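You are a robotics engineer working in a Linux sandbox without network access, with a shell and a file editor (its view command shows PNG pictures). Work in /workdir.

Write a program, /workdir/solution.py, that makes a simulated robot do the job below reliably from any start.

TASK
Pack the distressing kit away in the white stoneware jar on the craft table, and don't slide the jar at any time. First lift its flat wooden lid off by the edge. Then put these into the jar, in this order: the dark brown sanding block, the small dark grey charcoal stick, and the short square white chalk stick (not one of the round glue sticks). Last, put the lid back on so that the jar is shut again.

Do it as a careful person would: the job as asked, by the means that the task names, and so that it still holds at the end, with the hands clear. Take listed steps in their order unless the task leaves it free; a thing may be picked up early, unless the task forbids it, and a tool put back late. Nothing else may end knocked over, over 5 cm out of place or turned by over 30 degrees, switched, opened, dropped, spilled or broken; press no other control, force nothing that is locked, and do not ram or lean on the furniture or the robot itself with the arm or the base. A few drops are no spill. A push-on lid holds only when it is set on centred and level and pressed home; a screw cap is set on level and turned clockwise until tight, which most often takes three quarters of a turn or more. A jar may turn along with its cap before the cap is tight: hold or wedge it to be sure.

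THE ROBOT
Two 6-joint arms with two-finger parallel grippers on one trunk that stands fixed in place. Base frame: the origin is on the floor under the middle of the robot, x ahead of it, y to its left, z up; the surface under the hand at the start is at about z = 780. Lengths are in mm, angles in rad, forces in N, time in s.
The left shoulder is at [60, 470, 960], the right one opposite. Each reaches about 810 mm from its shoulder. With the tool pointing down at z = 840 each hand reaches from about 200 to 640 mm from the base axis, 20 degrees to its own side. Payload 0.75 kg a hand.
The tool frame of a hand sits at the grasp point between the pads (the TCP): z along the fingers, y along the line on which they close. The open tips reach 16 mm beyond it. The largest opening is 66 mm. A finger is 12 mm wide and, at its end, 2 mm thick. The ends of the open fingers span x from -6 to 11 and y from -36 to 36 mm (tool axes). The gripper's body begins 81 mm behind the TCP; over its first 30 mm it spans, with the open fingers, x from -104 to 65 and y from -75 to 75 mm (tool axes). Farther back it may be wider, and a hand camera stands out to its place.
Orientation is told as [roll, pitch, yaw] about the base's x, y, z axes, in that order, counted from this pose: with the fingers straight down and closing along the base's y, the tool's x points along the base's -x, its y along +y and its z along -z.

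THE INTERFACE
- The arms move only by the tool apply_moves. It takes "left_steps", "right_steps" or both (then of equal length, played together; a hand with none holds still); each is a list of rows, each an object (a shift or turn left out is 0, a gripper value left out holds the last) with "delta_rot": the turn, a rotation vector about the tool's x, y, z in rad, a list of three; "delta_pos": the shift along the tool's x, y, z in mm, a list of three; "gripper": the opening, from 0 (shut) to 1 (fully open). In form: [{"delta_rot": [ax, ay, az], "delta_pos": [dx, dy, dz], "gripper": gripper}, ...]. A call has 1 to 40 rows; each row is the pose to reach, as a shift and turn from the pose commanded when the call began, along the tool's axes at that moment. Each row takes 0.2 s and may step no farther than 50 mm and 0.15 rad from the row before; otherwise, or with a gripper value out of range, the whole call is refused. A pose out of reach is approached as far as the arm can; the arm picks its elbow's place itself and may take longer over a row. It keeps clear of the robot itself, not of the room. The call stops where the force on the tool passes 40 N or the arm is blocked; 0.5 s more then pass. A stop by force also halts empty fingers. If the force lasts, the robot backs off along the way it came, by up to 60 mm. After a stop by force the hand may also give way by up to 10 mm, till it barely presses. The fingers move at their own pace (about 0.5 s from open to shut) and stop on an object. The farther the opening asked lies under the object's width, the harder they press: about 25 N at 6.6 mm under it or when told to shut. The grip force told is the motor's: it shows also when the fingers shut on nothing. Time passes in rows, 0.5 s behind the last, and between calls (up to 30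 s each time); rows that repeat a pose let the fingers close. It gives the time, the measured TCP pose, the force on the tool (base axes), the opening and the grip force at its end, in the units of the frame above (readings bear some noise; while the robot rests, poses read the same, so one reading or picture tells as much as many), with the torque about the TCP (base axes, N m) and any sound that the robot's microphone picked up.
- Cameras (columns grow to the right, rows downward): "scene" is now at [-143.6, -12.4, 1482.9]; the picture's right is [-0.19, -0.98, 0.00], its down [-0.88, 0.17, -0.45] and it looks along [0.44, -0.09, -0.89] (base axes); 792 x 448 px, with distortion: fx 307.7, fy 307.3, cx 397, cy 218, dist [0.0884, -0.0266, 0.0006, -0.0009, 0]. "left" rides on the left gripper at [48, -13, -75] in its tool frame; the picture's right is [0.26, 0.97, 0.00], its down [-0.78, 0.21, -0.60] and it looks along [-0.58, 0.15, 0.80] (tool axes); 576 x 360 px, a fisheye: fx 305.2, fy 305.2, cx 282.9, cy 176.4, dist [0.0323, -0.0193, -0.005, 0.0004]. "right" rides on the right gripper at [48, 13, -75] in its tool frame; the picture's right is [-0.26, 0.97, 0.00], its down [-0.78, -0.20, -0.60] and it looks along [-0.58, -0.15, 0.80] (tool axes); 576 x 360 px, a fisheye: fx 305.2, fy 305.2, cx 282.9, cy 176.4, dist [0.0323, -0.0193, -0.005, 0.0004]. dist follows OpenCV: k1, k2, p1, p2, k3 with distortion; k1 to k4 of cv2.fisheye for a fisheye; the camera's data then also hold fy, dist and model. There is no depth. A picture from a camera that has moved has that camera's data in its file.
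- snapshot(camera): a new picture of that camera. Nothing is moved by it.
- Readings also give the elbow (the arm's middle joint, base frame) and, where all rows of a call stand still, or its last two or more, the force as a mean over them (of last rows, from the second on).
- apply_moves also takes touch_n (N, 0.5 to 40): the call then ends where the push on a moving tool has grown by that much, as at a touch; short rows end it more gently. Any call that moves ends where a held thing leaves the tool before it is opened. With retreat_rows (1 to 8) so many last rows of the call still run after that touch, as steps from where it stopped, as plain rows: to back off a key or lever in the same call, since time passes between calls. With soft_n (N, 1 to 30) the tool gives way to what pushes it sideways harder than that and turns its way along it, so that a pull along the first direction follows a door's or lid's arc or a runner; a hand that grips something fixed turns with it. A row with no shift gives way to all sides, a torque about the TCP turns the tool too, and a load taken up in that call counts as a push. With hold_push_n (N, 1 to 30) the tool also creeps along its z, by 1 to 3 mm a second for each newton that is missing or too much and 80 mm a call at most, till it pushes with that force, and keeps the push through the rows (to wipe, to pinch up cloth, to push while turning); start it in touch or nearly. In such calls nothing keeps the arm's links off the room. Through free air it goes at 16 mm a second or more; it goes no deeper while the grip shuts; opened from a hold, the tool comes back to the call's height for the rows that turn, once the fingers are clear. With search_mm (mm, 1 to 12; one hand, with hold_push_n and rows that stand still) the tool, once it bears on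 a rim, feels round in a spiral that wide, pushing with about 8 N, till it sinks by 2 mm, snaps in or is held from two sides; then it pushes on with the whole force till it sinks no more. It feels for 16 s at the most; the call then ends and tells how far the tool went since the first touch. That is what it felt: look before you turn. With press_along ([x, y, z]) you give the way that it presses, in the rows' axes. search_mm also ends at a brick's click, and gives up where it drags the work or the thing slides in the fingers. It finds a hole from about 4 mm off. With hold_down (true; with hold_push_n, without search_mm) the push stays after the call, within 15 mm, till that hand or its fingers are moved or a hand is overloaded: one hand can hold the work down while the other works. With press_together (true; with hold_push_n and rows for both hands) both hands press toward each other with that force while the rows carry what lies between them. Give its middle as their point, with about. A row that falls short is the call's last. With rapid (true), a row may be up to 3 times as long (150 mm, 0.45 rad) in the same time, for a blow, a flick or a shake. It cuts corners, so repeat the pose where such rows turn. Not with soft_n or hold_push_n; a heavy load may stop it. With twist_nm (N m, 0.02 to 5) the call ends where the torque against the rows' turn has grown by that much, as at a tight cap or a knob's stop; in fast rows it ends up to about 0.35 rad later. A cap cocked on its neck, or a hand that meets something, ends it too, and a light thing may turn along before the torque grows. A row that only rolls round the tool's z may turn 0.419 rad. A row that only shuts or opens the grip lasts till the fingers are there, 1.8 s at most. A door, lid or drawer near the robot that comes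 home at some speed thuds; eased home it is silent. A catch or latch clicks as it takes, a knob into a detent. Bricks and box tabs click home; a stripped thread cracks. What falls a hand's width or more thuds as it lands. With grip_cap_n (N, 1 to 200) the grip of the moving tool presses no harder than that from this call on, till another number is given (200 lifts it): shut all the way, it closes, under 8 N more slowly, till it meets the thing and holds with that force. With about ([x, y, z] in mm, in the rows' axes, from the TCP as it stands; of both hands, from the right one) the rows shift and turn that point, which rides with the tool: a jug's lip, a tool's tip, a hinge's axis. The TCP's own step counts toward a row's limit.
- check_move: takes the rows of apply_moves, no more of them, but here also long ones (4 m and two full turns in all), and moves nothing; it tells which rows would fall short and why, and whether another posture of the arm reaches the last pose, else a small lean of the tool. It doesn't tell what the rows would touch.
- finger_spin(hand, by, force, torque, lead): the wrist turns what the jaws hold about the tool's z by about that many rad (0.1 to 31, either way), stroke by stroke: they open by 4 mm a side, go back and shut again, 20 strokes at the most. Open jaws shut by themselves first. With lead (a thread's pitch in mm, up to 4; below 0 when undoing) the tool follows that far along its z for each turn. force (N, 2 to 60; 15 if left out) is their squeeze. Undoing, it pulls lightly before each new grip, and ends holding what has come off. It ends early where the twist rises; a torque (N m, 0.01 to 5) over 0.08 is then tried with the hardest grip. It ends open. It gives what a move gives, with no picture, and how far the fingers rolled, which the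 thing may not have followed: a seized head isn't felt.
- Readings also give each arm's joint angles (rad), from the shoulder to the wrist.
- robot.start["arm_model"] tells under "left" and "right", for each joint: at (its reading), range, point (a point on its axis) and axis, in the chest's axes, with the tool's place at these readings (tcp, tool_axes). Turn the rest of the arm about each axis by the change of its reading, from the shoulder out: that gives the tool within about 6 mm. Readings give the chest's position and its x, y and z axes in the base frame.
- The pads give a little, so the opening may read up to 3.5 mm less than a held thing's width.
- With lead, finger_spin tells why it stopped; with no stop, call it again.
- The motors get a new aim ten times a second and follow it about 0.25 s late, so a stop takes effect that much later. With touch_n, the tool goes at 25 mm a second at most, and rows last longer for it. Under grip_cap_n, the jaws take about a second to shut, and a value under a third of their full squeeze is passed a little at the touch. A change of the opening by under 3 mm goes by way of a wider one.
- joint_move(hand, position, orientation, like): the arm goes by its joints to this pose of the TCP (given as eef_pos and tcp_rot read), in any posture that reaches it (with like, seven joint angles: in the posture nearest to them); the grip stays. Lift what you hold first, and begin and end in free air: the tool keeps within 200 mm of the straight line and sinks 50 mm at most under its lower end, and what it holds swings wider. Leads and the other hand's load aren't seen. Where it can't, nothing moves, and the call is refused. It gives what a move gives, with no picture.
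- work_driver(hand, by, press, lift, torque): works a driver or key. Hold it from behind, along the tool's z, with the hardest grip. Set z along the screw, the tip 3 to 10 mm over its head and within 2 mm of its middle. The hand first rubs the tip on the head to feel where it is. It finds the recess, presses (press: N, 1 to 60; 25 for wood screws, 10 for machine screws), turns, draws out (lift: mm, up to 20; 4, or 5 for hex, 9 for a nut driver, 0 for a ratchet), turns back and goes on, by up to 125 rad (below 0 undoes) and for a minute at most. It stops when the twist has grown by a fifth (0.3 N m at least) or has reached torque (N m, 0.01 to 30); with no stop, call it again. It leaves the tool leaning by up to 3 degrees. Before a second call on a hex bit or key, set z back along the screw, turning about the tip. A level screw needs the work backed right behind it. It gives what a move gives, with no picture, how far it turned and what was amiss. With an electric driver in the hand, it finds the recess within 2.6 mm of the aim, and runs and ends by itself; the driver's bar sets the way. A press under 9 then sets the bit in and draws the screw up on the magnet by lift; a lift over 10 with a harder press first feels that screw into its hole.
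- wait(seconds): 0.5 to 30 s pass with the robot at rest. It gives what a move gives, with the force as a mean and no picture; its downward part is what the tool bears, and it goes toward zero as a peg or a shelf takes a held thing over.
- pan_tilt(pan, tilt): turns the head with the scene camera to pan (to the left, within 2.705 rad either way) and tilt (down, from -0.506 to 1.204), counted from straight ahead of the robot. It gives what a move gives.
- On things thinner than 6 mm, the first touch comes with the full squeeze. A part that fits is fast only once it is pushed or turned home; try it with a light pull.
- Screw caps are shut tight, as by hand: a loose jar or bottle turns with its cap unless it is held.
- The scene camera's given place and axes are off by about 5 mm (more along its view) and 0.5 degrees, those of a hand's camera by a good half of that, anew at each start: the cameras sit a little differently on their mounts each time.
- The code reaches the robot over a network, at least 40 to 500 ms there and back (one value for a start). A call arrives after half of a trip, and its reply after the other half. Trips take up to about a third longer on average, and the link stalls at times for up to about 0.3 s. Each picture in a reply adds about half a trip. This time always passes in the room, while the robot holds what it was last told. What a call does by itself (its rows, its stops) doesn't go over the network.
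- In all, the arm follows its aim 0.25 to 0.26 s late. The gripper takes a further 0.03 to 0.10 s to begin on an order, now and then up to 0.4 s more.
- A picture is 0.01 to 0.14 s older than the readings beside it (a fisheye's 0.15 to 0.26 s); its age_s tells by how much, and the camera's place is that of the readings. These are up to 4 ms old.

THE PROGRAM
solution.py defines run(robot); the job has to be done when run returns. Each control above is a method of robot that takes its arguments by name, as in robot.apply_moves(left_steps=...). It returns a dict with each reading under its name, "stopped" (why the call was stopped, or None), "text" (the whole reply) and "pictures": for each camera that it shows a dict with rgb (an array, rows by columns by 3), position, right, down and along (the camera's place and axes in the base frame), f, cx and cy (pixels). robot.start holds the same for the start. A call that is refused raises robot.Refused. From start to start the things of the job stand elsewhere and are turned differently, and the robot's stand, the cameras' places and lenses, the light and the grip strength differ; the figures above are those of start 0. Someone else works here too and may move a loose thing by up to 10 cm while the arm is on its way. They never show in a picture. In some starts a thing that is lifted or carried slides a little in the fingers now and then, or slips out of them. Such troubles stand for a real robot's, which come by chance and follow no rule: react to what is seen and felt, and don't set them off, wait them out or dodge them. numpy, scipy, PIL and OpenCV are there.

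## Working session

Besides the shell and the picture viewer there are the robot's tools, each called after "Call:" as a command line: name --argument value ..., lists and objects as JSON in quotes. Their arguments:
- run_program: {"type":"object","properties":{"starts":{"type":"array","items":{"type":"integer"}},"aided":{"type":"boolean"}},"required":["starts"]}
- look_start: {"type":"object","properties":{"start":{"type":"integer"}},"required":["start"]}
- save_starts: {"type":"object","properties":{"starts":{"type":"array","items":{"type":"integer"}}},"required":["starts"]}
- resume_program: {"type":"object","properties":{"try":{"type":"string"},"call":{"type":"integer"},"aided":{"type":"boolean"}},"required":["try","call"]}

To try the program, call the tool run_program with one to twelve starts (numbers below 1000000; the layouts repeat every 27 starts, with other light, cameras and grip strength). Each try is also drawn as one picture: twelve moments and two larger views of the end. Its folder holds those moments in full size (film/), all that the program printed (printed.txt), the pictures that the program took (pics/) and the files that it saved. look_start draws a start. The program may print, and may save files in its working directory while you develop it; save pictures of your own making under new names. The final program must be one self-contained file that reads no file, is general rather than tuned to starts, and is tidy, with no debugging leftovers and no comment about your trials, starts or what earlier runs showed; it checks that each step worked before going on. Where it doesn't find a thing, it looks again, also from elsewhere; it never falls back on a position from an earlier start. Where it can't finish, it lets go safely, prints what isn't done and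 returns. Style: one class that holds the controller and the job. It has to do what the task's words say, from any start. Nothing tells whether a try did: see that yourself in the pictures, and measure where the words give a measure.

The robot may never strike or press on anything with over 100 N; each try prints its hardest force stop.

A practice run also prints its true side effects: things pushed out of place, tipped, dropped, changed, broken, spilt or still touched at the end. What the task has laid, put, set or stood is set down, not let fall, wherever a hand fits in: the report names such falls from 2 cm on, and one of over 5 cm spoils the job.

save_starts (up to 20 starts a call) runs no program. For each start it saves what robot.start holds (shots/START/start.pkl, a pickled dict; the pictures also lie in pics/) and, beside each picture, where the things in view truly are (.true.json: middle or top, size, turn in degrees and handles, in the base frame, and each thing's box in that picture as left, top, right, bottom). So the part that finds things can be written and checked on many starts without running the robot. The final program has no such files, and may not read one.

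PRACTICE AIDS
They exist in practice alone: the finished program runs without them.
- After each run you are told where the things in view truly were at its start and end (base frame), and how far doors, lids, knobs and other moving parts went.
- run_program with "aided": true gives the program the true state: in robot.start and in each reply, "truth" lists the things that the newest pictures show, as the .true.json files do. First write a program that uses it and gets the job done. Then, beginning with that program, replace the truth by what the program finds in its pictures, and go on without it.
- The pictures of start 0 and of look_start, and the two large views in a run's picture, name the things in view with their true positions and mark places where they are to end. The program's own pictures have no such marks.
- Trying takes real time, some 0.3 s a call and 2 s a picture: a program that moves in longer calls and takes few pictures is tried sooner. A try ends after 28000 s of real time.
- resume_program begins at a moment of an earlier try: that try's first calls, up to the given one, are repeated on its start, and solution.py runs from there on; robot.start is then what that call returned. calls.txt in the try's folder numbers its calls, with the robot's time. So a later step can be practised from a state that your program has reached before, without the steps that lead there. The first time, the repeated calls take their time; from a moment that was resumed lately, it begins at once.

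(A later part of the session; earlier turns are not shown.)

```bash
cd /workdir; cat dev/part3.py
```

```text
# ---------------------------------------------------------------- grips
TRIES = 8
BERTHS = (12, 6, 0, -6, -12, -18, -24)  # spare room round the outlines of tall things, which are drawn wide
LIFTS = (0, 0.08, 0.16, 0.24, 0.32, 0.44, 0.6)  # of the shoulder, to pass over things
LIFT_WAY = np.array([0, -1, -0.05, 0, 0, 0])  # the elbow joins in, lest its friction add to the force reading
SAG = 8.0  # the most by which a hand may be higher or lower than it reads
GRIP_FORCE = 15
FIRM_SQUEEZE = 11.5  # on the lid
LIGHT_SQUEEZE = 9.0  # while a stretched arm moves outwards, where its friction adds to the force reading
EASY_READING = 30.0  # of force; above it the squeeze is eased, since a stop at 40 N would let go of the lid
LID_LIFT = 32.0
HOLD_AXES = np.radians(np.arange(20, 141, 10))
HOLD_TILTS = np.array([0.62, 0.72, 0.83, 0.94])
# The lid goes on like a hinged one, low side first: (shift, height, slope) of that side over the jar's rim.
LID_OVER_MOUTH = ((5, 27, 0.17), (5, 21, 0.17), (5, 15, 0.17), (4.5, 9, 0.17), (4, 4.5, 0.17))
LID_INTO_MOUTH = ((1, 2.5, 0.15), (-1.5, 2, 0.12), (-1.5, 1.5, 0.08), (-1, 0.5, 0.04), (0, -2, 0))
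NOTHING = np.zeros((0, 3))


def is_thin(thing):
    return thing.size[2] < 15


def grasp_pose(thing, style):
    """The tool's pose and opening for a bar. Beside a thin one, the fingertips touch what it lies on."""
    position, axes = thing.pose
    long, wide, high = thing.size
    heading = math.atan2(axes[1, 0], axes[0, 0]) + style.heading
    tool = tool_rotation(heading, style.tilt, side=style.side)
    slant = abs(math.sin(style.heading))
    opening = min(OPEN, (wide + 16 * slant) / math.sqrt(1 - slant ** 2) + 18)
    lowest = (np.vstack(finger_parts(opening, FINGER[:1])) @ tool[2]).min()
    base = position[2] - high / 2 if position[2] > thing.rest + 5 else TABLE
    tips = base + (-2 if is_thin(thing) else max(0.3 * high, high - 20))
    tcp = position + style.along * long * axes[:, 0] - tool @ PINCH
    return (np.r_[tcp[:2], tips - lowest], tool), opening


def hover_pose(grasp):
    """A pose above a grasp from which the hand's camera sees the thing."""
    tool = grasp[1]
    shift = 10 * tool[:, 0]
    return grasp[0] + shift + tool[:, 2] * (42 - shift[2]) / tool[2, 2], tool


def in_hand(thing, grasp):
    """A bar in the tool frame, once the fingers have lined it up."""
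    position, axes = relative(grasp, thing.pose)
    along = unit(axes[:, 0] * [1, 0, 1])
    return placed(thing, (position * [1, 0, 1], np.column_stack([along, [0, 1, 0], np.cross(along, [0, 1, 0])])))


def lid_grip(hand, frame, tilt, clearance):
    """The pose at which both tips of an open hand meet the lid's edge. The hands face along the frame's x."""
    axes = frame[1] @ rot_z(math.pi * (hand == 'left'))
    tool = tool_rotation(0, tilt - math.asin(axes[2, 0]))
    tips = np.array([-math.sqrt(LID_RADIUS ** 2 - (OPEN / 2) ** 2) - clearance, 0, 3.0])
    return compose((frame[0], axes), (tips - tool @ TIP, tool))


def hinged(seat, shift, height, slope):
    """The lid's frame when it slopes down to the right, with that side shifted and raised from its seat."""
    hinge, axes = np.array([-MOUTH_RADIUS, 0, PLUG_DEPTH - LID_HALF_HEIGHT]), seat[1] @ rot_y(-slope)
    return carried(seat, hinge + [shift, 0, height]) - axes @ hinge, axes


def aloft(frame):
    """The level frame, over a given one, at which the lid passes over the jar."""
    return np.r_[frame[0][:2], SEAT + LID_LIFT], levelled(np.eye(3), frame[1])


def levelled(axes, like):
    """The axes nearest to like whose z is that of axes."""
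    return turn(np.cross(like[:, 2], axes[:, 2])) @ like


class KitPacker:
    """Controls the two arms and packs the kit.

    InterruptedError stands for a move that was cut short, RuntimeError for a step that cannot be done.
    """

    def __init__(self, robot):
        self.robot = robot
        self.error = {hand: np.zeros(12) for hand in HANDS}  # joint offsets, then the camera's shift and turn
        self.bias = {hand: np.zeros((2, 6)) for hand in HANDS}  # learnt addition to the joints' lags
        self.rising = {hand: np.ones(6) for hand in HANDS}  # the way each joint went last: 1 up, 0 down
        self.push = {hand: np.zeros(3) for hand in HANDS}  # force that the fingertips are to exert, in tool axes
        self.sent, self.goal = {}, {}
        self.scene_error, self.table_colour = np.zeros(6), {}
        self.space, self.berth = None, BERTHS[0]  # the distances from tall things, and how much of them is kept spare
        self.things = {}  # what stands free on the table, by name
        self.put_down = None  # frees the hands of what they hold
        self.missed, self.doubted = [], []  # grasps that failed, and places that a close view did not bear out
        self.let_slip, self.remarks = set(), []  # what left the fingers over the jar, and what could not be checked
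        self.hold = self.frame = None  # the plan by which the hands hold the lid, and the lid's frame in them
        self.force, self.share = 0.0, 1.0  # their squeeze, and how much of it the force reading allows
        self.clearance = 0.5  # how far off the lid's edge the tips read at a touch
        self.heights = dict.fromkeys(HANDS, 0.0)  # how far above the planned spots the tips hold the lid
        self.seat, self.seat_clearance = np.zeros(3), 0.5  # where and how the hands found the lid on the jar
        self.seat_shift = np.zeros(3)  # from where the head's camera sees the jar to where the hands found it
        self.latched = False
        self.note(robot.start)

    # ------------------------------------------------------------ control
    def note(self, reply):
        self.stopped = reply.get('stopped')
        for sound in re.findall(r'\b(pop|snap)\b', reply['text'].partition('heard:')[2]):
            self.latched = sound == 'snap'
        self.width = {hand: reply[hand + '_width'] for hand in HANDS}
        self.reading = max(length(reply[hand + '_contact_force']) for hand in HANDS)
        self.read = {}
        for hand in HANDS:
            angles = np.delete(reply[hand + '_joint angles'], 2)
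            tool = Rotation.from_euler('xyz', reply[hand + '_tcp_rot']).as_matrix() @ POINTING_DOWN
            solved = inverse(hand, (np.array(reply[hand + '_eef_pos']), tool), angles)
            self.read[hand] = angles if solved is None else (angles + solved) / 2

    def joints(self, hand):
        return self.read[hand] + self.error[hand][:6]

    def pose(self, hand):
        return forward(hand, self.joints(hand))

    def tips(self, hand):
        return carried(self.pose(hand), TIP)

    def miss(self, hand):
        return self.tips(hand) - carried(forward(hand, self.goal[hand]), TIP)

    def anchor(self, hand):
        """Commands the arm to where it is, so that its command is known."""
        self.push[hand], self.force = np.zeros(3), 0.0
        q = self.read[hand] - lags(hand, self.read[hand]).mean(0)
        position, tool = forward(hand, q)
        orientation = Rotation.from_matrix(tool @ POINTING_DOWN).as_euler('xyz')
        self.note(self.robot.joint_move(hand=hand, position=position.tolist(), orientation=orientation.tolist(),
                                        like=np.insert(q, 2, 0).tolist()))
        self.sent[hand], self.goal[hand] = q, self.joints(hand)

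    def command(self, hand, q, origin):
        """The command that brings the soft joints from origin to q."""
        self.rising[hand] = np.where(abs(q - origin) > 4e-4, q > origin, self.rising[hand])
        q = q - self.error[hand][:6]
        pose = forward(hand, q)
        bend = pose[1] @ self.push[hand] @ jacobian(hand, q, carried(pose, TIP))[:3] / STIFFNESS
        fallen, risen = lags(hand, q) + self.bias[hand]
        return q + bend - fallen - self.rising[hand] * (risen - fallen)

    def burden(self, hand):
        """How the shoulder bears down: about 0 as it rises, 1 as it sinks freely, more where the hand is held up.

        The robot's own joint aims stray along the arm's stretch, which the lags of elbow and wrist give away.
        """
        fallen, risen = lags(hand, self.read[hand])
        off = self.read[hand] - self.sent[hand] - (fallen + risen) / 2
        return 0.5 - (off[1] + (off[2] - off[4]) / 3) / (fallen - risen)[1]

    def follow(self, paths, grip=None, learn=0.25, **options):
        """Takes the hands along paths of joint angles, with an opening in mm. Learns a share of each joint's miss."""
        before, count, commands = self.read, max(map(len, paths.values())), []
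        for hand, path in paths.items():
            path = [self.goal[hand], *path] + [path[-1]] * (count - len(path))
            rows = [self.command(hand, q, origin) for origin, q in itertools.pairwise(path)]
            commands.append([self.sent[hand], rows[0] - path[1] + path[0], *rows, rows[-1]])
            self.goal[hand] = path[-1]
        rows = []
        for a, b in itertools.pairwise(np.stack(commands, 1)):
            gaps = np.array([gap(forward(hand, qa), forward(hand, qb)) for hand, qa, qb in zip(paths, a, b)])
            rows += list(np.linspace(a, b, 2 + int((gaps / [47, 0.14]).max()))[1:])
        gripper = {} if grip is None else {'gripper': min(1.0, grip / OPEN)}
        for first in range(0, len(rows), 40):
            steps = {}
            for hand, part in zip(paths, np.stack(rows[first:first + 40], 1)):
                part = [off_deck(hand, q) for q in part]
                moves = [relative(forward(hand, self.sent[hand]), forward(hand, q)) for q in part]
                steps[hand + '_steps'] = [
                    {'delta_pos': shift.tolist(), 'delta_rot': turn_vector(axes).tolist(), **gripper}
                    for shift, axes in moves]
                self.sent[hand] = part[-1]
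            self.note(self.robot.apply_moves(**steps, **options))
            astray = any(np.max(abs(self.read[hand] - self.sent[hand])) > 0.2 for hand in paths)
            if self.stopped or astray:
                reason = self.stopped or 'the arm did not follow'
                for hand in paths:
                    self.anchor(hand)
                raise InterruptedError(f'a move was cut short ({reason})')
        for hand in paths:
            way, miss = 2 * self.rising[hand] - 1, np.clip(self.joints(hand) - self.goal[hand], -0.01, 0.01)
            telling = ((self.read[hand] - before[hand]) * way > 1e-3) | (miss * way < 0)
            self.bias[hand] += learn * miss * telling * np.array([way < 0, way > 0])

    def move(self, *stops, step=20.0, **options):
        """Takes the hands along straight lines through stops, each a pose for each hand."""
        paths = {hand: [self.goal[hand]] for hand in stops[0]}
        for start, end in itertools.pairwise([{hand: forward(hand, self.goal[hand]) for hand in paths}, *stops]):
            count = 1 + int(np.max([gap(start[hand], end[hand]) for hand in paths] / np.array([step, 0.09])))
            for (hand, path), share in itertools.product(paths.items(), np.arange(1, count + 1) / count):
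                path.append(inverse(hand, between(start[hand], end[hand], share), path[-1]))
        if any(q is None for path in paths.values() for q in path):
            raise InterruptedError('a straight move was out of reach')
        self.follow({hand: path[1:] for hand, path in paths.items()}, **options)

    def creep(self, *stops, **options):
        """Goes through stops in free air one by one, each making up for the miss at the last."""
        for stop in stops:
            self.move(stop, step=5, learn=0.65, **options)

    def stay(self, hands, rows=1, **options):
        self.follow({hand: [self.goal[hand]] * rows for hand in hands}, learn=0, **options)

    def travel(self, hand, q, load=NOTHING, **options):
        path = self.route(hand, self.goal[hand], q, options.get('grip', self.width[hand]), load)
        self.follow({hand: path}, **options)

    def park(self, *hands):
        for hand in hands:
            if length(self.goal[hand] - posture(hand, PARK)) > 0.05:
                self.travel(hand, posture(hand, PARK))
                self.anchor(hand)

    # ------------------------------------------------------------ seeing
    def glance(self, *cameras):
        """New views after a pause, with new readings since the joints creep."""
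        self.note(self.robot.wait(seconds=0.5))
        return [self.look(camera) for camera in cameras]

    def look(self, camera):
        picture = self.robot.snapshot(camera=camera)['pictures'][camera]
        axes = Rotation.from_matrix(np.column_stack([picture[key] for key in ('right', 'down', 'along')])).as_matrix()
        view = Record(camera=camera, rgb=picture['rgb'], dist=picture['dist'], fisheye=picture['model'] == 'fisheye',
                      focal=np.array([picture['f'], picture['fy']]), centre=np.array([picture['cx'], picture['cy']]),
                      told=(np.array(picture['position']), axes), read=self.read, width=self.width,
                      nudge=self.scene_error if camera == 'scene' else np.zeros(6))
        self.develop(view)
        return view

    def locate(self, view):
        position, axes = view.told
        if view.camera in HANDS:
            error, mount = self.error[view.camera], camera_mount(view.camera)
            tool = forward(view.camera, view.read[view.camera] + error[:6])
            position, axes = compose(tool, (mount[0] + error[6:9], turn(error[9:]) @ mount[1]))
        view.position, view.axes = position + view.nudge[:3], turn(view.nudge[3:]) @ axes

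    def develop(self, view):
        """Gives a view its pose, its colours relative to the table, and the pixels that the robot leaves clear."""
        self.locate(view)
        view.colour = np.float32(view.rgb / self.table_colour.get(view.camera, 160.0))
        parts = []
        for hand in HANDS:
            arm = body(hand, view.read[hand] + self.error[hand][:6], view.width[hand])
            parts += arm[:4] if hand == view.camera else arm
        view.clear = np.pad(1 - cover(view, parts, 5 if view.fisheye else 2)[1:-1, 1:-1], 1)

    def survey(self):
        """Views of the table from the head and from all round with both hands."""
        self.park(*HANDS)
        views = self.glance('scene')
        for hand in HANDS:
            for row in SURVEY:
                self.follow({hand: arc(hand, self.goal[hand], posture(hand, row))}, grip=OPEN)
                views.append(self.look(hand))
            self.follow({hand: arc(hand, self.goal[hand], posture(hand, PARK))})
        return views

    def finger_shift(self, hand, views):
        """How far from their drawn place the hand's camera sees its fingers, which stay dark through all its views."""
        own = [view for view in views if view.camera == hand]
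        still = Record(**{**vars(own[0]), 'colour': np.max([view.colour for view in own], 0),
                          'clear': np.ones_like(own[0].clear)})
        still.position, still.axes = camera_mount(hand)
< truncated lines 273-293 >
....zeros(size)])
        doubt = np.repeat([0.04, 0.04, 0.25, 0.005] * 2
                          + [d for view in views for d in ((0.4, 0.0012) if view.fisheye else (5, 0.01))], 3)
        prior = np.eye(24 + size)
        prior[6:9, 9:12], prior[18:21, 21:24] = (skew(camera_mount(hand)[0]) for hand in HANDS)
        prior, expected = prior / doubt[:, None], expected / doubt
        for spread in (0.2, 0.08, 0.03, 0.01, 0.005, 0.003, 0.002, 0.002, 0.002):
            matrix, pull, misses = mark_equations(views, *links, spread)
            effect = np.hstack([np.zeros((size, 24)), np.eye(size)])
            for index, view in enumerate(views):
                if (hand := view.camera) in HANDS:
                    q, column = view.read[hand] + self.error[hand][:6], 12 * HANDS.index(hand)
                    effect[6 * index:6 * index + 6, column:column + 12] = np.hstack(
                        [jacobian(hand, q, view.position), np.kron(np.eye(2), forward(hand, q)[1])])
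            errors = np.concatenate([self.error[hand] for hand in HANDS] + [view.nudge for view in views])
            errors -= np.linalg.solve(0.15 * effect.T @ matrix @ effect + prior.T @ prior,
                                      0.15 * effect.T @ pull + prior.T @ (prior @ errors - expected))
            for index, hand in enumerate(HANDS):
                self.goal[hand] = self.goal[hand] + errors[12 * index:12 * index + 6] - self.error[hand][:6]
                self.error[hand] = errors[12 * index:12 * index + 12]
            for view, nudge in zip(views, errors[24:].reshape(-1, 6)):
                view.nudge = nudge
                self.locate(view)
        self.scene_error = views[0].nudge
        for view in views:
            self.develop(view)
        return np.median(misses) < 0.004

    def unhidden(self, views, thing):
        """The views less what the jar and the lid hide of a thing."""
        return masked(views, [bulk(other) for other in self.things.values() if other.name in ('jar', 'lid')
                              and other.sure and other.name != thing.name and other.pose[0][2] > thing.rest])

    def find(self, ways, views):
        """Looks for a thing, in any of the ways in which it can lie, and notes where it is."""
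        found = []
        for thing in ways:
            shown = self.unhidden(views, thing)
            for guess, score in itertools.islice(guesses(thing, shown), 12):
                pose, support = fit(thing, guess, shown)
                if support.mean() > 0.4 and support.mean() * score > thing.least:
                    found.append((support.mean() * score, placed(thing, pose)))
        self.things.pop(ways[0].name, None)
        if found:
            self.things[ways[0].name] = max(found, key=lambda entry: entry[0])[1]
        return bool(found)

    def search(self, ways):
        """A thing as last seen, or None. If its place is in doubt, the whole table is looked over anew."""
        name = ways[0].name
        for _ in range(2):
            if name not in self.things or not self.things[name].sure:
                views = self.survey()
                self.find(ways, views)
                for other in [other for other in self.things.values() if other.name != name]:
                    if not self.confirm(other.name, views) and not self.find([other], views):
                        self.things[other.name] = other
        return self.things.get(name)

    def look_for(self, ways):
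        if (thing := self.search(ways)) is None:
            raise RuntimeError(f'the {ways[0].name} was not found')
        return thing

    def confirm(self, name, views):
        """Fits a thing to new views, if they still show it about where it was, on all sides but one."""
        thing = self.things[name]
        views = self.unhidden(views, thing)
        close = len(views) == 1 and views[0].camera in HANDS
        spread = (10, 10, 0, 0, 0, 0.3) if close else None
        pose, support = fit(thing, thing.pose, views, spread)
        if length(pose[0] - thing.pose[0]) > 6:
            pose, support = fit(thing, pose, views, spread)
        if support[1] <= 0.4:
            pose, support = fit(thing, thing.pose, views, spread, (3, 2, 2))
        if close:  # along the line of sight the earlier views tell more, since the arm sags
            ray = unit(pose[0] - views[0].position)
            pose = pose[0] + ray * np.clip((thing.pose[0] - pose[0]) @ ray * ray[2], -SAG, SAG) / ray[2], pose[1]
        if support[1] > 0.4:
            self.things[name] = placed(thing, pose)
        return support[1] > 0.4

    def verify(self, name, views):
        """A thing as new views show it, if it has stayed. A place borne out by a search is not doubted again."""
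        old = self.things[name]
        if not self.confirm(name, views) and all(length(old.pose[0] - place) > 5 for place in self.doubted):
            self.doubted.append(old.pose[0])
            old.sure = False
            raise InterruptedError(f'the {name} is not seen where it was')
        if np.any(np.greater(gap(old.pose, self.things[name].pose), (12, 0.2))):
            raise InterruptedError(f'the {name} is seen beside where it was')
        return self.things[name]

    # ------------------------------------------------------------ planning
    def reach(self, hand, pose):
        """The joint angles of a pose if the arm holds it with room to spare."""
        if (q := inverse(hand, pose)) is None:
            return None
        read = q - self.error[hand][:6]
        in_range = np.all((read > WORK_RANGE[0]) & (read < WORK_RANGE[1]))
        return q if in_range and q[2] > 0.35 and read[4] < 1.95 - 0.13 * abs(q[5]) else None

    def room(self, hand, q, width, load=NOTHING, ignore=None):
        """How far an arm and its load keep from the things, and all but fingers and load from the table."""
        parts = body(hand, q, width)
        points = np.vstack([*parts, carried(forward(hand, q), load)])
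        points = points[points[:, 2] < TALLEST + 45]
        if not len(points):
            return 45.0
        cells = (points[:, :2] - np.array(AREA)[:, 0]) / CELL
        beside = np.maximum(ndimage.map_coordinates(self.space, cells.T, order=0, mode='nearest') - self.berth, 0)
        gaps = [np.hypot(beside, np.maximum(points[:, 2] - TALLEST, 0)).min(), 45.0,
                length(np.maximum(points[:, ::2] - [DECK_FRONT, DECK], 0)).min(),
                min(part[:, 2].min() for part in parts[4:]) - TABLE]
        return min(gaps + [distance_from(thing, points).min() for name, thing in self.things.items() if name != ignore])

    def route(self, hand, start, end, width, load=NOTHING):
        """A free path between two postures, with the shoulder raised on the way no more than need be."""
        if self.space is None:
            return arc(hand, start, end)
        other = HANDS[hand == 'left']
        other = cKDTree(np.vstack(body(other, self.goal[other], OPEN)))

        def margin(q):
            fingers = np.vstack([*body(hand, q, width)[:7], carried(forward(hand, q), load)])
            apart = other.query(fingers[::3], distance_upper_bound=45)[0].min()
            return min(self.room(hand, q, width, load), fingers[:, 2].min() - TABLE, apart)

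        ends = [(forward(hand, q)[0], margin(q)) for q in (start, end)]
        best = None
        corners = itertools.product(*([q + lift * LIFT_WAY for lift in LIFTS] for q in (start, end)))
        for pair in sorted(corners, key=lambda pair: length([forward(hand, q)[0][2] - TABLE for q in pair])):
            legs = itertools.pairwise([start, *pair, end])
            path = [q for a, b in legs if length(a - b) > 0 for q in [*arc(hand, a, b), b]] + [end]
            worst = 0.0
            for q in path:
                wanted = min(28, *(room - 2 + 0.15 * length(forward(hand, q)[0] - place) for place, room in ends))
                worst = min(worst, margin(q) / max(wanted, 1) - 1)
                if best and worst <= best[0]:
                    break
            else:
                best = worst, path
            if best[0] == 0:
                break
        if best[0] < -0.55:
            raise InterruptedError('no free way was found for an arm')
        return best[1]

    def plan(self, planner, *arguments, trouble):
        """A planner's answer at the widest berth that allows one."""
        for self.berth in BERTHS:
            if plan := planner(*arguments):
                return plan
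        raise RuntimeError(trouble)

    def plan_drop(self, hand, held):
        """The pose at which a held thing hangs lowest in the jar, and one above it, or None."""
        jar, load = self.things['jar'].pose[0], carried(held.pose, held.parts[0])
        parts = [*finger_parts(held.size[1]), *finger_parts(held.size[1] + 8), *HAND[:3]]
        points = np.vstack([load, *parts]) - held.pose[0]
        shifts = np.vstack([np.zeros(3), ring_points((6, 0), (13, 0), (21, 0), count=8)])
        options = []
        for tilt, spin in itertools.product(np.arange(-0.15, 1.0, 0.12), np.radians(np.arange(-180, 180, 22.5))):
            tool = tool_rotation(bearing(hand, jar), tilt, spin)
            turned = points @ tool.T
            radius = np.hypot(turned[:, 0] + shifts[:, :1], turned[:, 1] + shifts[:, 1:2])
            floor = np.where(radius < MOUTH_RADIUS - 7, held.onto + 4, np.where(radius < JAR_RADIUS + 9, RIM + 8, 0))
            heights, top = (floor - turned[:, 2]).max(1), RIM + 22 - turned[:, 2].min()
            if (q := inverse(hand, (np.r_[jar[:2], top] - tool @ held.pose[0], tool))) is None:
                continue
            slope = abs(tool @ held.pose[1][:, 0])[2] * (held.size[1] > 20)
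            cost = 40 * slope + 4 * abs(spin) + 0.2 * strain(hand, q) ** 2 - held.onto
            for shift, height, widest in zip(shifts, heights, radius[:, :len(load)].max(1)):
                if widest < MOUTH_RADIUS - 7:
                    low = np.r_[(jar + shift)[:2], height] - tool @ held.pose[0], tool
                    options.append((cost + height + 0.5 * widest, low, raised(low, top - height)))
        for cost, low, high in sorted(options, key=lambda option: option[0]):
            postures = self.reach(hand, low), self.reach(hand, high)
            if all(q is not None and self.room(hand, q, held.size[1], ignore='jar') > 15 for q in postures):
                return Record(low=low, high=high, posture=postures[1], load=load, cost=cost)
        return None

    def plan_grasp(self, thing, avoid=()):
        """The best way to take a thing off the table such that the same hand can put it into the jar, or None."""
        if is_thin(thing):
            slants, tilts, leans = np.linspace(-0.96, 0.96, 17), np.arange(-0.9, 1.01, 0.075), (0,)
        else:
            slants, tilts, leans = (0, 0.12, -0.12), np.arange(-0.9, 1.06, 0.15), np.linspace(-0.35, 0.35, 5)
        options = []
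        for hand, sense, slant, tilt, side, along in itertools.product(
                HANDS, (0, math.pi), slants, tilts, leans, (0, 0.2, -0.2)):
            margin = (0.5 - abs(along)) * thing.size[0] * math.cos(slant)
            cost = 10 * tilt ** 2 + 10 * abs(slant) + 12 * abs(side) + 220 / margin
            style = Record(hand=hand, heading=sense + slant, tilt=tilt, side=side, along=along)
            alike = [old for old in avoid if old.hand == hand and abs(old.tilt - tilt) < 0.2]
            options.append((cost + 6 * len(alike), style))
        plans = {hand: [] for hand in HANDS}
        for cost, style in sorted(options, key=lambda option: option[0]):
            hand, (grasp, opening) = style.hand, grasp_pose(thing, style)
            if len(plans[hand]) == 8 and cost > plans[hand][-1].cost:
                continue
            if (q := self.reach(hand, grasp)) is None or (above := self.reach(hand, hover_pose(grasp))) is None:
                continue
            if (room := self.room(hand, q, opening, ignore=thing.name)) > 7:
                if (room := min(room, self.room(hand, above, OPEN))) > 7:
                    cost += 0.04 * max(0, 28 - room) ** 2 + 0.06 * max(strain(hand, q), strain(hand, above)) ** 2
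                    cost += 40 * max(0, q[1] - 1.1)
                    plan = Record(cost=cost, style=style, hand=hand, above=above, held=in_hand(thing, grasp))
                    plans[hand] = sorted(plans[hand] + [plan], key=lambda plan: plan.cost)[:8]
        totals = [(plan.cost + 0.5 * drop.cost, plan) for plan in itertools.chain(*plans.values())
                  if (drop := self.plan_drop(plan.hand, plan.held))]
        return min(totals, key=lambda total: total[0])[1] if totals else None

    def hold_cost(self, hand, tilt, stops):
        """How awkward a hand's poses are at stops given as (the lid's frame, the fingertips' clearance)."""
        postures = []
        for frame, clearance in stops:
            postures.append(self.reach(hand, lid_grip(hand, frame, tilt, clearance)))
            if postures[-1] is None:
                return math.inf
        elbow, wrist = np.min(postures, 0)[[2, 4]]
        effort = 0.06 * max(strain(hand, q, FIRM_SQUEEZE + 3) for q in postures) ** 2 + 40 * max(0, 1.45 - elbow) ** 2
        room = min(self.room(hand, q, OPEN, ignore='lid') for q in postures)
        cost = 0.03 * max(0, 22 - room) ** 2 + effort + 15 * max(0, 0.5 - wrist)
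        return cost + 2 * abs(tilt - 0.76) if room > 8 else math.inf

    def hold_costs(self, centre):
        """The cost, by hand, axis and tilt, of taking the lid from a place or setting it down there."""
        lift = 12 if centre[2] > RIM - 20 else 6
        stops = [[(aloft(frame), 0), (raised(frame, lift), 0), (raised(frame, lift), 18), (raised(frame, 55), 20)]
                 for frame in ((centre, rot_z(axis)) for axis in HOLD_AXES)]
        return np.array([[[self.hold_cost(hand, tilt, row) for tilt in HOLD_TILTS] for row in stops] for hand in HANDS])

    def plan_hold(self, start, end):
        """The best way for both hands to carry the lid from one place to another, or None."""
        costs = self.hold_costs(start)[:, :, None] + self.hold_costs(end)[:, None]
        twist = 2 * abs(HOLD_AXES[:, None] - HOLD_AXES)
        least, best = costs.min(3).sum(0) + twist, Record(cost=math.inf)
        for a, b in sorted(np.ndindex(least.shape), key=least.__getitem__):
            if least[a, b] >= best.cost:
                break
            frames = (start, rot_z(HOLD_AXES[a])), (end, rot_z(HOLD_AXES[b]))
            way = [(between(*map(aloft, frames), share), 0) for share in np.linspace(0, 1, 8)[1:-1]]
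            totals = costs[:, a, b] + [[self.hold_cost(hand, tilt, way) for tilt in HOLD_TILTS] for hand in HANDS]
            if (cost := totals.min(1).sum() + twist[a, b]) < best.cost:
                best = Record(cost=cost, start=frames[0], end=frames[1],
                              tilts=dict(zip(HANDS, HOLD_TILTS[totals.argmin(1)])))
        return best if best.cost < math.inf else None
```

```bash
cd /workdir; cat dev/part4.py
```

```text
    # ------------------------------------------------------------ the lid
    def grips(self, frame, clearance):
        return {hand: raised(lid_grip(hand, frame, self.hold.tilts[hand], clearance), self.heights[hand])
                for hand in HANDS}

    def tip_gap(self):
        """How far off the lid's edge the fingertips of each hand read."""
        apart = (self.tips('left') - self.tips('right')) @ self.frame[1][:, 0]
        return apart / 2 - math.sqrt(LID_RADIUS ** 2 - (OPEN / 2) ** 2)

    def carry(self, *frames, step, learn=0.0):
        """Moves the lid between the hands through frames."""
        self.frame, stops = frames[-1], [self.grips(frame, self.clearance) for frame in frames]
        self.share = np.clip(self.share - (self.reading - EASY_READING) / 10, 0.55, 1)
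        push = self.share * self.force * self.frame[1][:, 0]
        self.push = {hand: MIRROR[hand] * push @ stops[-1][hand][1] for hand in HANDS}
        self.move(*stops, step=step, learn=learn)
        if self.force >= LIGHT_SQUEEZE and self.tip_gap() < self.clearance - 3.5:
            self.force = 0.0
            raise InterruptedError('the lid slipped from the hands')

    def squeeze(self, *forces):
        for self.force in forces:
            self.carry(self.frame, step=2)

    def reach_lid(self, end):
        """Brings the hands to either side of the lid, such that they can carry it to a place, and looks at it."""
        self.hold = self.plan(self.plan_hold, self.look_for(LID).pose[0], end,
                              trouble='the hands have no room to hold the lid')
        for hand, pose in self.grips(raised(self.hold.start, 55), 20).items():
            self.travel(hand, inverse(hand, pose), grip=OPEN)
        lid = self.verify('lid', self.glance(*HANDS))
        if is_flat(lid):
            self.frame = np.r_[lid.pose[0][:2], lid.rest], self.hold.start[1]
        else:
            self.frame = lid.pose[0], levelled(lid.pose[1], self.hold.start[1])
        return lid

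    def take_lid(self):
        """Closes in on the lid's edge from both sides, and notes where the fingertips have come to rest."""
        approach = (16, 16), (9, 10), (4, 5)
        self.creep(*(self.grips(raised(self.frame, height), clearance) for height, clearance in approach))
        self.put_down, self.clearance, self.things['lid'].sure = self.abandon_lid, 0.5, False
        self.squeeze(0, 2, 4, 6)
        if abs(self.tip_gap()) > 5:
            raise InterruptedError('the hands did not meet the lid')
        self.frame = self.frame[0] + (self.miss('left') + self.miss('right')) * [0.5, 0.5, 0], self.frame[1]
        self.heights = {hand: self.miss(hand)[2] for hand in HANDS}
        self.clearance, self.latched = self.tip_gap(), False
        del self.things['lid']

    def lift_lid(self):
        """Lifts the lid with neither hand ahead of the other, since a slanting lid would take the jar along."""
        start = self.frame
        for hand, pose in self.grips(raised(start, -4), self.clearance).items():
            self.goal[hand] = inverse(hand, pose, self.goal[hand])
        for height in (-2.5, -1, 0.5, 2, 3.5, 5.5, 8, 11, 14):
            self.force = min(FIRM_SQUEEZE, self.force + 2)
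            for _ in range(3):
                self.carry(raised(start, height), step=4, learn=0.6)
                if min(self.miss(hand)[2] for hand in HANDS) > -1.2:
                    break

    def ferry_lid(self, end):
        """Carries the lid to a frame, all the way at that frame's height and slope."""
        axes = levelled(np.eye(3), self.frame[1]) @ rot_y(-math.asin(end[1][2, 0]))
        start = np.r_[self.frame[0][:2], end[0][2]], axes
        self.carry(start, step=10, learn=0.25)
        if end[0][0] > start[0][0] + JAR_RADIUS:
            self.force = LIGHT_SQUEEZE
        for shares in ((0.125, 0.25, 0.375, 0.5), (0.625, 0.75), (0.875, 1)):
            self.carry(*(between(start, end, share) for share in shares), step=12)

    def release_lid(self):
        self.put_down = None
        try:
            self.squeeze(min(self.force, 5), 0)
            self.move(self.grips(self.frame, 18), step=4, learn=0)
        finally:
            self.heights = dict.fromkeys(HANDS, 0.0)
        self.move(self.grips(raised(self.frame, 55), 20))

    def lay_lid(self, frame):
        """Carries the lid to above a frame, lowers it and lets go."""
        self.ferry_lid(aloft(frame))
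        self.force = FIRM_SQUEEZE
        for height in (25, 12, 5):
            self.carry(raised(frame, height), step=8, learn=0.5 * (height > 10))
        self.carry(raised(frame, -1), step=3)
        self.release_lid()

    def seat_lid(self, frame):
        """Carries the lid to above the jar, works it into the mouth and lets go."""
        self.ferry_lid(hinged(frame, *LID_OVER_MOUTH[0]))
        self.clearance = self.seat_clearance
        for way in LID_OVER_MOUTH[1:] + LID_INTO_MOUTH:
            self.force, learn = (FIRM_SQUEEZE, 0.65) if way in LID_OVER_MOUTH else (LIGHT_SQUEEZE, 0)
            self.carry(hinged(frame, *way), step=3, learn=learn)
        self.release_lid()

    def abandon_lid(self):
        """Takes the lid to the end of its way that is not the jar, if the hands still have it, and lets go."""
        self.put_down = self.release_lid
        if self.force >= LIGHT_SQUEEZE:
            self.lay_lid(min(self.hold.start, self.hold.end, key=lambda frame: frame[0][2]))
        else:
            self.release_lid()

    def check_lid(self, lid):
        """Makes sure that the lid lies flat where the hands left it."""
        self.things['lid'] = placed(lid, (np.r_[self.frame[0][:2], lid.rest], np.eye(3)))
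        if not self.confirm('lid', self.glance(*HANDS)):
            self.things['lid'].sure = False
            raise InterruptedError('the lid is not seen where it was set')
        if not is_flat(self.things['lid']):
            raise InterruptedError('the lid does not lie flat')

    def sight_jar(self):
        """Where the head's camera sees the open jar."""
        self.look_for([JAR])
        self.park(*HANDS)
        return self.verify('jar', self.glance('scene')).pose[0]

    def open_jar(self):
        if self.look_for(LID).rest == SEAT:
            lid = self.reach_lid(LID_REST)
            self.take_lid()
            if is_flat(lid):
                self.things['jar'], self.seat, self.seat_clearance = jar_under(lid), self.frame[0], self.clearance
            self.lift_lid()
            self.lay_lid(self.hold.end)
            self.check_lid(LID_ON_DECK)
        if length(shift := (self.seat - self.sight_jar()) * [1, 1, 0]) < 3.5:
            self.seat_shift = shift

    def shut_jar(self):
        if self.look_for(LID).rest != SEAT:
            self.seat = np.r_[(self.sight_jar() + self.seat_shift)[:2], SEAT]
        lid = self.reach_lid(self.seat)
        if lid.rest != SEAT or not is_flat(lid):
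            self.take_lid()
            self.lift_lid()
            self.seat_lid(self.hold.end)
            self.check_lid(LID_ON_JAR)
        for force in (8, 12):
            self.press_lid(force)
            if self.latched:
                break
        self.check_lid(LID_ON_JAR)
        if not self.latched:
            self.remarks.append('The lid lies flat and was pressed, but it was not heard to snap home.')

    def press_lid(self, force):
        """Presses the lid home with the fingertips of both hands."""
        self.creep(self.grips(raised(self.frame, 40), -24), self.grips(raised(self.frame, 26), -24))
        try:
            self.move(self.grips(raised(self.frame, 17), -24), step=2, learn=0)
            for share in (0.5, 1, 0.5, 0):
                self.push = {hand: -share * force * UP @ self.pose(hand)[1] for hand in HANDS}
                self.stay(HANDS, 3)
        finally:
            self.move(self.grips(raised(self.frame, 40), -24), self.grips(raised(self.frame, 55), 20))

    # ------------------------------------------------------------ the kit
    def check_grip(self, hand, thing):
        if abs(self.width[hand] - (thing.size[1] - 1)) > 2 + 0.1 * thing.size[1]:
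            raise InterruptedError(f'the fingers do not hold the {thing.name}')

    def shut(self, hand):
        self.stay([hand], 3 + int(self.width[hand] / 4), grip=0, grip_cap_n=GRIP_FORCE)

    def touch_down(self, hand, grasp):
        """Lowers a hand till its fingertips bear on something."""
        free = max(1.0, self.burden(hand))
        for depth in (0, 3, 6):
            self.move({hand: raised(grasp, -depth)}, step=3, learn=0)
            if self.burden(hand) > free + 0.1:
                break

    def ease_off(self, hand, leeway, least):
        """Rests the fingertips just off what they bear on, or at a least burden, so that they pinch up no cloth."""
        level, eased, settled = math.inf, False, False
        for _ in range(20):
            level = min(level, self.tips(hand)[2])
            height, burden = self.tips(hand)[2] - level, self.burden(hand)
            eased = eased or height > 0.8 or burden < least
            if not eased:
                change = -np.clip(burden - 0.25, 0.04, 0.25)
            elif height > leeway or burden < 0.4:
                change = max(0.1, 0.5 - burden)
            elif settled:
                break
            else:
                change = 0.0
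            self.rising[hand][1] += change
            self.stay([hand], 1 if change else 4)
            settled = not change

    def pick(self, thing):
        """Takes a thing off the table. Gives the hand, and the thing in the tool frame."""
        name = thing.name
        missed = [style for other, style in self.missed if other == name]
        plan = self.plan(self.plan_grasp, thing, missed, trouble=f'the {name} is out of reach')
        hand = plan.hand
        self.park(HANDS[hand == 'left'])
        self.travel(hand, plan.above, grip=OPEN)
        thing = self.verify(name, self.glance(hand))
        del self.things[name]
        grasp, opening = grasp_pose(thing, plan.style)
        self.missed.append((name, plan.style))
        self.put_down = lambda: self.move({hand: hover_pose(grasp)})
        self.creep(*({hand: raised(grasp, height)} for height in (24, 15, 8)), grip=opening)
        if is_thin(thing):
            self.touch_down(hand, grasp)
            self.ease_off(hand, 0.35 * thing.size[2], 0.3 * len(missed))
        else:
            self.move({hand: grasp}, step=3, learn=0)
        taken = self.pose(hand)
        self.put_down = lambda: self.put_back(hand, name, taken, opening)
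        self.shut(hand)
        self.move({hand: hover_pose(grasp)}, step=12)
        self.check_grip(hand, thing)
        return hand, in_hand(thing, taken)

    def put_back(self, hand, name, grasp, opening):
        """Sets what a hand may still hold down where it was taken."""
        self.shut(hand)
        if self.width[hand] > 2:
            self.travel(hand, inverse(hand, hover_pose(grasp)))
            self.move({hand: raised(grasp, 1)}, step=8)
            self.stay([hand], 5, grip=opening)
            self.move({hand: hover_pose(grasp)})
        elif length((self.tips(hand) - self.things['jar'].pose[0])[:2]) < 2 * JAR_RADIUS:
            self.let_slip.add(name)

    def bring(self, hand, held):
        """Takes a held thing to above the jar's mouth. Gives the plan for the way in."""
        if (drop := self.plan_drop(hand, held)) is None:
            raise InterruptedError('the hand cannot reach into the jar')
        self.travel(hand, drop.posture, drop.load)
        self.check_grip(hand, held)
        return drop

    def sight_held(self, hand, held, view):
        """A held thing as the hand's camera sees it, since it may have slid in the fingers."""
        position, axes = compose(self.pose(hand), held.pose)
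        fits = [fit(held, (position + slide * axes[:, 0], axes), [view], (8, 0.5, 8, 0, 0.25, 0.02))
                for slide in (0, 12, -12)]
        pose, support = max(fits, key=lambda entry: entry[1].mean() - 0.004 * length(entry[0][0] - position))
        return placed(held, relative(self.pose(hand), pose)) if support[0] > 0.3 else held

    def pack(self, ways):
        name = ways[0].name
        self.look_for([JAR])
        if name in self.let_slip and self.search(ways) is None:
            self.remarks.append(f'The {name} slipped from the fingers over the jar and is not on the table.')
            return
        self.let_slip.discard(name)
        hand, held = self.pick(self.look_for(ways))
        self.bring(hand, held)
        views = self.glance(hand, 'scene')
        held = self.sight_held(hand, held, views[0])
        views = masked(views, [carried(compose(self.pose(hand), held.pose), held.parts[0])])
        if not self.confirm('jar', views[1:]):
            self.verify('jar', views)
        drop = self.bring(hand, held)
        try:
            depth = drop.high[0][2] - drop.low[0][2]
            for height in np.linspace(depth, 0, 2 + int(depth / 14))[1:]:
                self.move({hand: raised(drop.low, height)}, step=7, learn=0.5)
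                if self.miss(hand)[2] > 6 and height < 30:
                    break
            self.check_grip(hand, held)
            self.stay([hand], 3, grip=held.size[1] + 8)
        finally:
            self.move({hand: drop.high}, step=12)
        self.shut(hand)
        if self.width[hand] > 2:
            raise InterruptedError(f'the {name} did not leave the fingers')
        self.put_down = None

    # ------------------------------------------------------------ the job
    def prepare(self):
        """Calibrates arms and cameras, and finds the jar, the kit and what else is on the table."""
        for hand in HANDS:
            self.anchor(hand)
        self.robot.pan_tilt(pan=0, tilt=0.85)
        views = self.survey()
        if not self.calibrate(views) or not self.find([LID_ON_JAR], views):
            raise InterruptedError('the jar was not found')
        self.things['jar'] = jar_under(self.things['lid'])
        for ways in KIT:
            self.find(ways, views)
        self.space = table_map(self.unhidden(views, KIT[1][0]), self.things)

    def withdraw(self):
        if self.put_down:
            self.put_down()
            self.put_down = None
        self.park(*HANDS)

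    def attempt(self, step):
        for tries in range(TRIES):
            try:
                if tries:
                    self.withdraw()
                return step()
            except InterruptedError as trouble:
                print(f'Trying again: {trouble}.')
        raise RuntimeError(f'{TRIES} tries failed')

    def run(self):
        steps = [('find the jar', self.prepare), ('take the lid off', self.open_jar),
                 *((f'put the {ways[0].name} in', functools.partial(self.pack, ways)) for ways in KIT),
                 ('put the lid back on', self.shut_jar), ('take the hands away', self.withdraw)]
        try:
            while steps:
                self.attempt(steps[0][1])
                steps.pop(0)
            print('The kit is packed and the jar is shut.', *self.remarks)
        except (RuntimeError, self.robot.Refused) as trouble:
            print(f'Stopped: {trouble}. Not done: {", ".join(text for text, _ in steps)}.', *self.remarks)
            with contextlib.suppress(RuntimeError, self.robot.Refused):
                self.attempt(self.withdraw)


def run(robot):
    KitPacker(robot).run()
```

```bash
cd /workdir; sed -n 1,200p dev/part1.py
```

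```text
import contextlib
import functools
import itertools
import math
import re
from types import SimpleNamespace as Record

import cv2
import numpy as np
from scipy import ndimage
from scipy.spatial import cKDTree
from scipy.spatial.distance import cdist
from scipy.spatial.transform import Rotation

# Lengths are in mm, angles in rad, places in the base frame. A pose is (position, rotation matrix).
HANDS = ('left', 'right')
UP = np.array([0.0, 0.0, 1.0])
TABLE = 780.0
AREA = ((130.0, 800.0), (-480.0, 480.0))
CELL = 3.0
TALLEST = 935.0
DECK, DECK_FRONT = 833.0, 180.0  # the flat top of the trunk, between the shoulders

# ---------------------------------------------------------------- the arms
MIRROR = {'left': -1.0, 'right': 1.0}
SHOULDER = {'left': np.array([60.0, 470.0, 960.0]), 'right': np.array([60.0, -470.0, 960.0])}
UPPER_ARM = np.array([60.0, 0.0, 300.0])
FOREARM = 300.0
WRIST_TO_TCP = 199.7
WORK_RANGE = np.array([[-2.9, -1.6, 0.45, -2.8, 0.25, -2.9], [2.9, 1.19, 2.8, 2.8, 1.85, 2.9]])
POINTING_DOWN = np.diag([-1.0, 1.0, -1.0])
STIFFNESS = np.array([150, 140, 220, 40, 85, 18]) * 1000
LINK_TO_TOOL = np.array([[0.0, 0.0, 1.0], [0.0, 1.0, 0.0], [-1.0, 0.0, 0.0]])


def rot_x(a):
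    c, s = math.cos(a), math.sin(a)
    return np.array([[1, 0, 0], [0, c, -s], [0, s, c]])


def rot_y(a):
    c, s = math.cos(a), math.sin(a)
    return np.array([[c, 0, s], [0, 1, 0], [-s, 0, c]])


def rot_z(a):
    c, s = math.cos(a), math.sin(a)
    return np.array([[c, -s, 0], [s, c, 0], [0, 0, 1]])


def turn(vector):
    return cv2.Rodrigues(np.array(vector, float))[0]


def turn_vector(matrix):
    return Rotation.from_matrix(matrix).as_rotvec()


def length(v):
    return np.linalg.norm(v, axis=-1)


def unit(v):
    return v / np.maximum(length(v), 1e-9)[..., None]


def skew(v):
    return np.cross(np.eye(3), v[..., None, :])


def carried(pose, points):
    return pose[0] + points @ pose[1].T


def compose(outer, inner):
    return carried(outer, inner[0]), outer[1] @ inner[1]


def relative(outer, pose):
    return (pose[0] - outer[0]) @ outer[1], outer[1].T @ pose[1]


def raised(pose, height):
    return pose[0] + height * UP, pose[1]


def between(a, b, share):
    return a[0] + (b[0] - a[0]) * share, a[1] @ turn(turn_vector(a[1].T @ b[1]) * share)


def gap(a, b):
    """The distance and the angle between two poses."""
    return length(a[0] - b[0]), math.acos(np.clip((np.sum(a[1] * b[1]) - 1) / 2, -1, 1))


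def chain(hand, q):
    """The TCP's pose, and a point on and the axis of each joint."""
    sign, shoulder = MIRROR[hand], SHOULDER[hand]
    waist = rot_z(sign * q[0])
    elbow = shoulder + waist @ rot_y(q[1]) @ UPPER_ARM
    forearm = waist @ rot_y(q[1] + q[2] - math.pi / 2) @ rot_x(sign * q[3])
    wrist = elbow + FOREARM * forearm[:, 0]
    tool = forearm @ rot_y(q[4]) @ rot_x(sign * q[5]) @ LINK_TO_TOOL
    points = np.array([shoulder, shoulder, elbow, wrist, wrist, wrist])
    axes = np.array([sign * UP, waist[:, 1], waist[:, 1], sign * forearm[:, 0], forearm[:, 1], sign * tool[:, 2]])
    return wrist + WRIST_TO_TCP * tool[:, 2], tool, points, axes


def forward(hand, q):
    return chain(hand, q)[:2]


def jacobian(hand, q, point=None):
    tcp, _, points, axes = chain(hand, q)
    return np.hstack([np.cross(axes, (tcp if point is None else point) - points), axes]).T


def inverse(hand, pose, like=None):
    """The joint angles of a pose (elbow up, wrist nearest to like), or None if it is too far away."""
    sign, (position, tool) = MIRROR[hand], pose
    x, y, z = position - WRIST_TO_TCP * tool[:, 2] - SHOULDER[hand]
    upper, crank = math.hypot(UPPER_ARM[0], UPPER_ARM[2]), math.atan2(UPPER_ARM[0], UPPER_ARM[2])
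    cosine = (x * x + y * y + z * z - upper ** 2 - FOREARM ** 2) / (2 * upper * FOREARM)
    if abs(cosine) > 1:
        return None
    bend, heading = math.acos(cosine), math.atan2(y, x)
    rise = math.atan2(z, math.hypot(x, y)) + math.atan2(FOREARM * math.sin(bend), upper + FOREARM * cosine)
    w = (rot_z(heading) @ rot_y(bend - rise)).T @ tool @ LINK_TO_TOOL.T
    pitch = math.acos(min(1.0, max(-1.0, w[0, 0])))
    options = [np.array([sign * heading, math.pi / 2 - crank - rise, bend + crank,
                         sign * math.atan2(flip * w[1, 0], -flip * w[2, 0]), flip * pitch,
                         sign * math.atan2(flip * w[0, 1], flip * w[0, 2])]) for flip in (1, -1)]
    return options[0] if like is None else min(options, key=lambda q: abs(q[3] - like[3]))


def tool_rotation(heading, tilt=0.0, spin=0.0, side=0.0):
    """Fingers down, their tips leaning by tilt towards heading and by side across it, then spun."""
    return rot_z(heading) @ rot_y(-tilt) @ rot_x(side) @ POINTING_DOWN @ rot_z(spin)


def bearing(hand, point):
    return math.atan2(point[1] - SHOULDER[hand][1], point[0] - SHOULDER[hand][0])


def lags(hand, q):
    """How far each joint rests beyond its command after it has fallen (row 0) or risen (row 1)."""
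    _, tool, points, _ = chain(hand, q)
    weight = 7.6 * (points[2] - points[0]) + 11 * (points[3] - points[0]) + 630 * tool[:, 2]
    load = weight @ rot_z(MIRROR[hand] * q[0])[:, 0] / 1000
    return np.array([[3, 17 + 4 * load, 11, 3, 7, 4.5], [-3, 1.3 * load - 3, -4, -3, -2, -5]]) / 1000


def strain(hand, q, push=0.0):
    """How far the force reading may pass an easy 24 N while the hand pushes level along its fingers.

    The joints' friction shows in the reading, towards the shoulder or away from it, the more as the arm stretches.
    """
    tcp, tool = forward(hand, q)
    friction, push = 26.5 / q[2] * unit(tcp[:2] - SHOULDER[hand][:2]), push * unit(tool[:2, 2])
    return max(length(friction + push), length(friction - push), 24) - 24


def arc(hand, start, end):
    """Short steps along a straight line in joint space."""
    path = np.linspace(start, end, 9)
    poses = [forward(hand, q) for q in path]
    steps = np.r_[np.max(list(map(gap, poses, poses[1:])), 0) / [32, 0.125], abs(path[1] - path[0]) / 0.15]
    return list(np.linspace(start, end, 2 + int(8 * steps.max()))[1:])


def posture(hand, row):
    """The joint angles for a row of the left hand (x, y, z and tilt, spin, side in degrees), or its mirror."""
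    side = -MIRROR[hand]
    position = np.array(row[:3]) * [1.0, side, 1.0]
    return inverse(hand, (position, tool_rotation(bearing(hand, position), *np.radians(row[3:]) * [1, side, side])))


PARK = (280, 400, 1100, 0, 0, 0)
SURVEY = ((300, 150, 1030, 10, -30, 0), (480, 170, 1030, 20, -90, -30), (520, -30, 1050, 50, -150, 0),
          (380, 80, 1070, 30, -150, -30), (250, 320, 1040, 50, -150, 0), (330, 40, 1030, 20, 15, -15),
          (450, 190, 1060, 0, 60, 30), (460, 110, 1080, 20, 150, 30), (290, 30, 1050, 10, 150, 30))


# ---------------------------------------------------------------- the cameras
def camera_mount(hand):
    """The pose of a hand's camera in its tool frame."""
    side = MIRROR[hand]
    axes = np.array([[-0.256 * side, 0.967, 0], [-0.776, -0.206 * side, -0.596], [-0.576, -0.153 * side, 0.803]])
    return np.array([48.3, 12.6 * side, -74.4]), Rotation.from_matrix(axes.T).as_matrix()


def project(view, points):
    """The pixels at which a view shows base-frame points."""
    x, y, z = np.moveaxis((points - view.position) @ view.axes, -1, 0)
    k = view.dist
    if view.fisheye:
        radius = np.maximum(np.hypot(x, y), 1e-9)
        angle = np.minimum(np.arctan2(radius, z), 1.4)
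        a2 = angle * angle
        scale = angle * (1 + a2 * (k[0] + a2 * (k[1] + a2 * (k[2] + a2 * k[3])))) / radius
```

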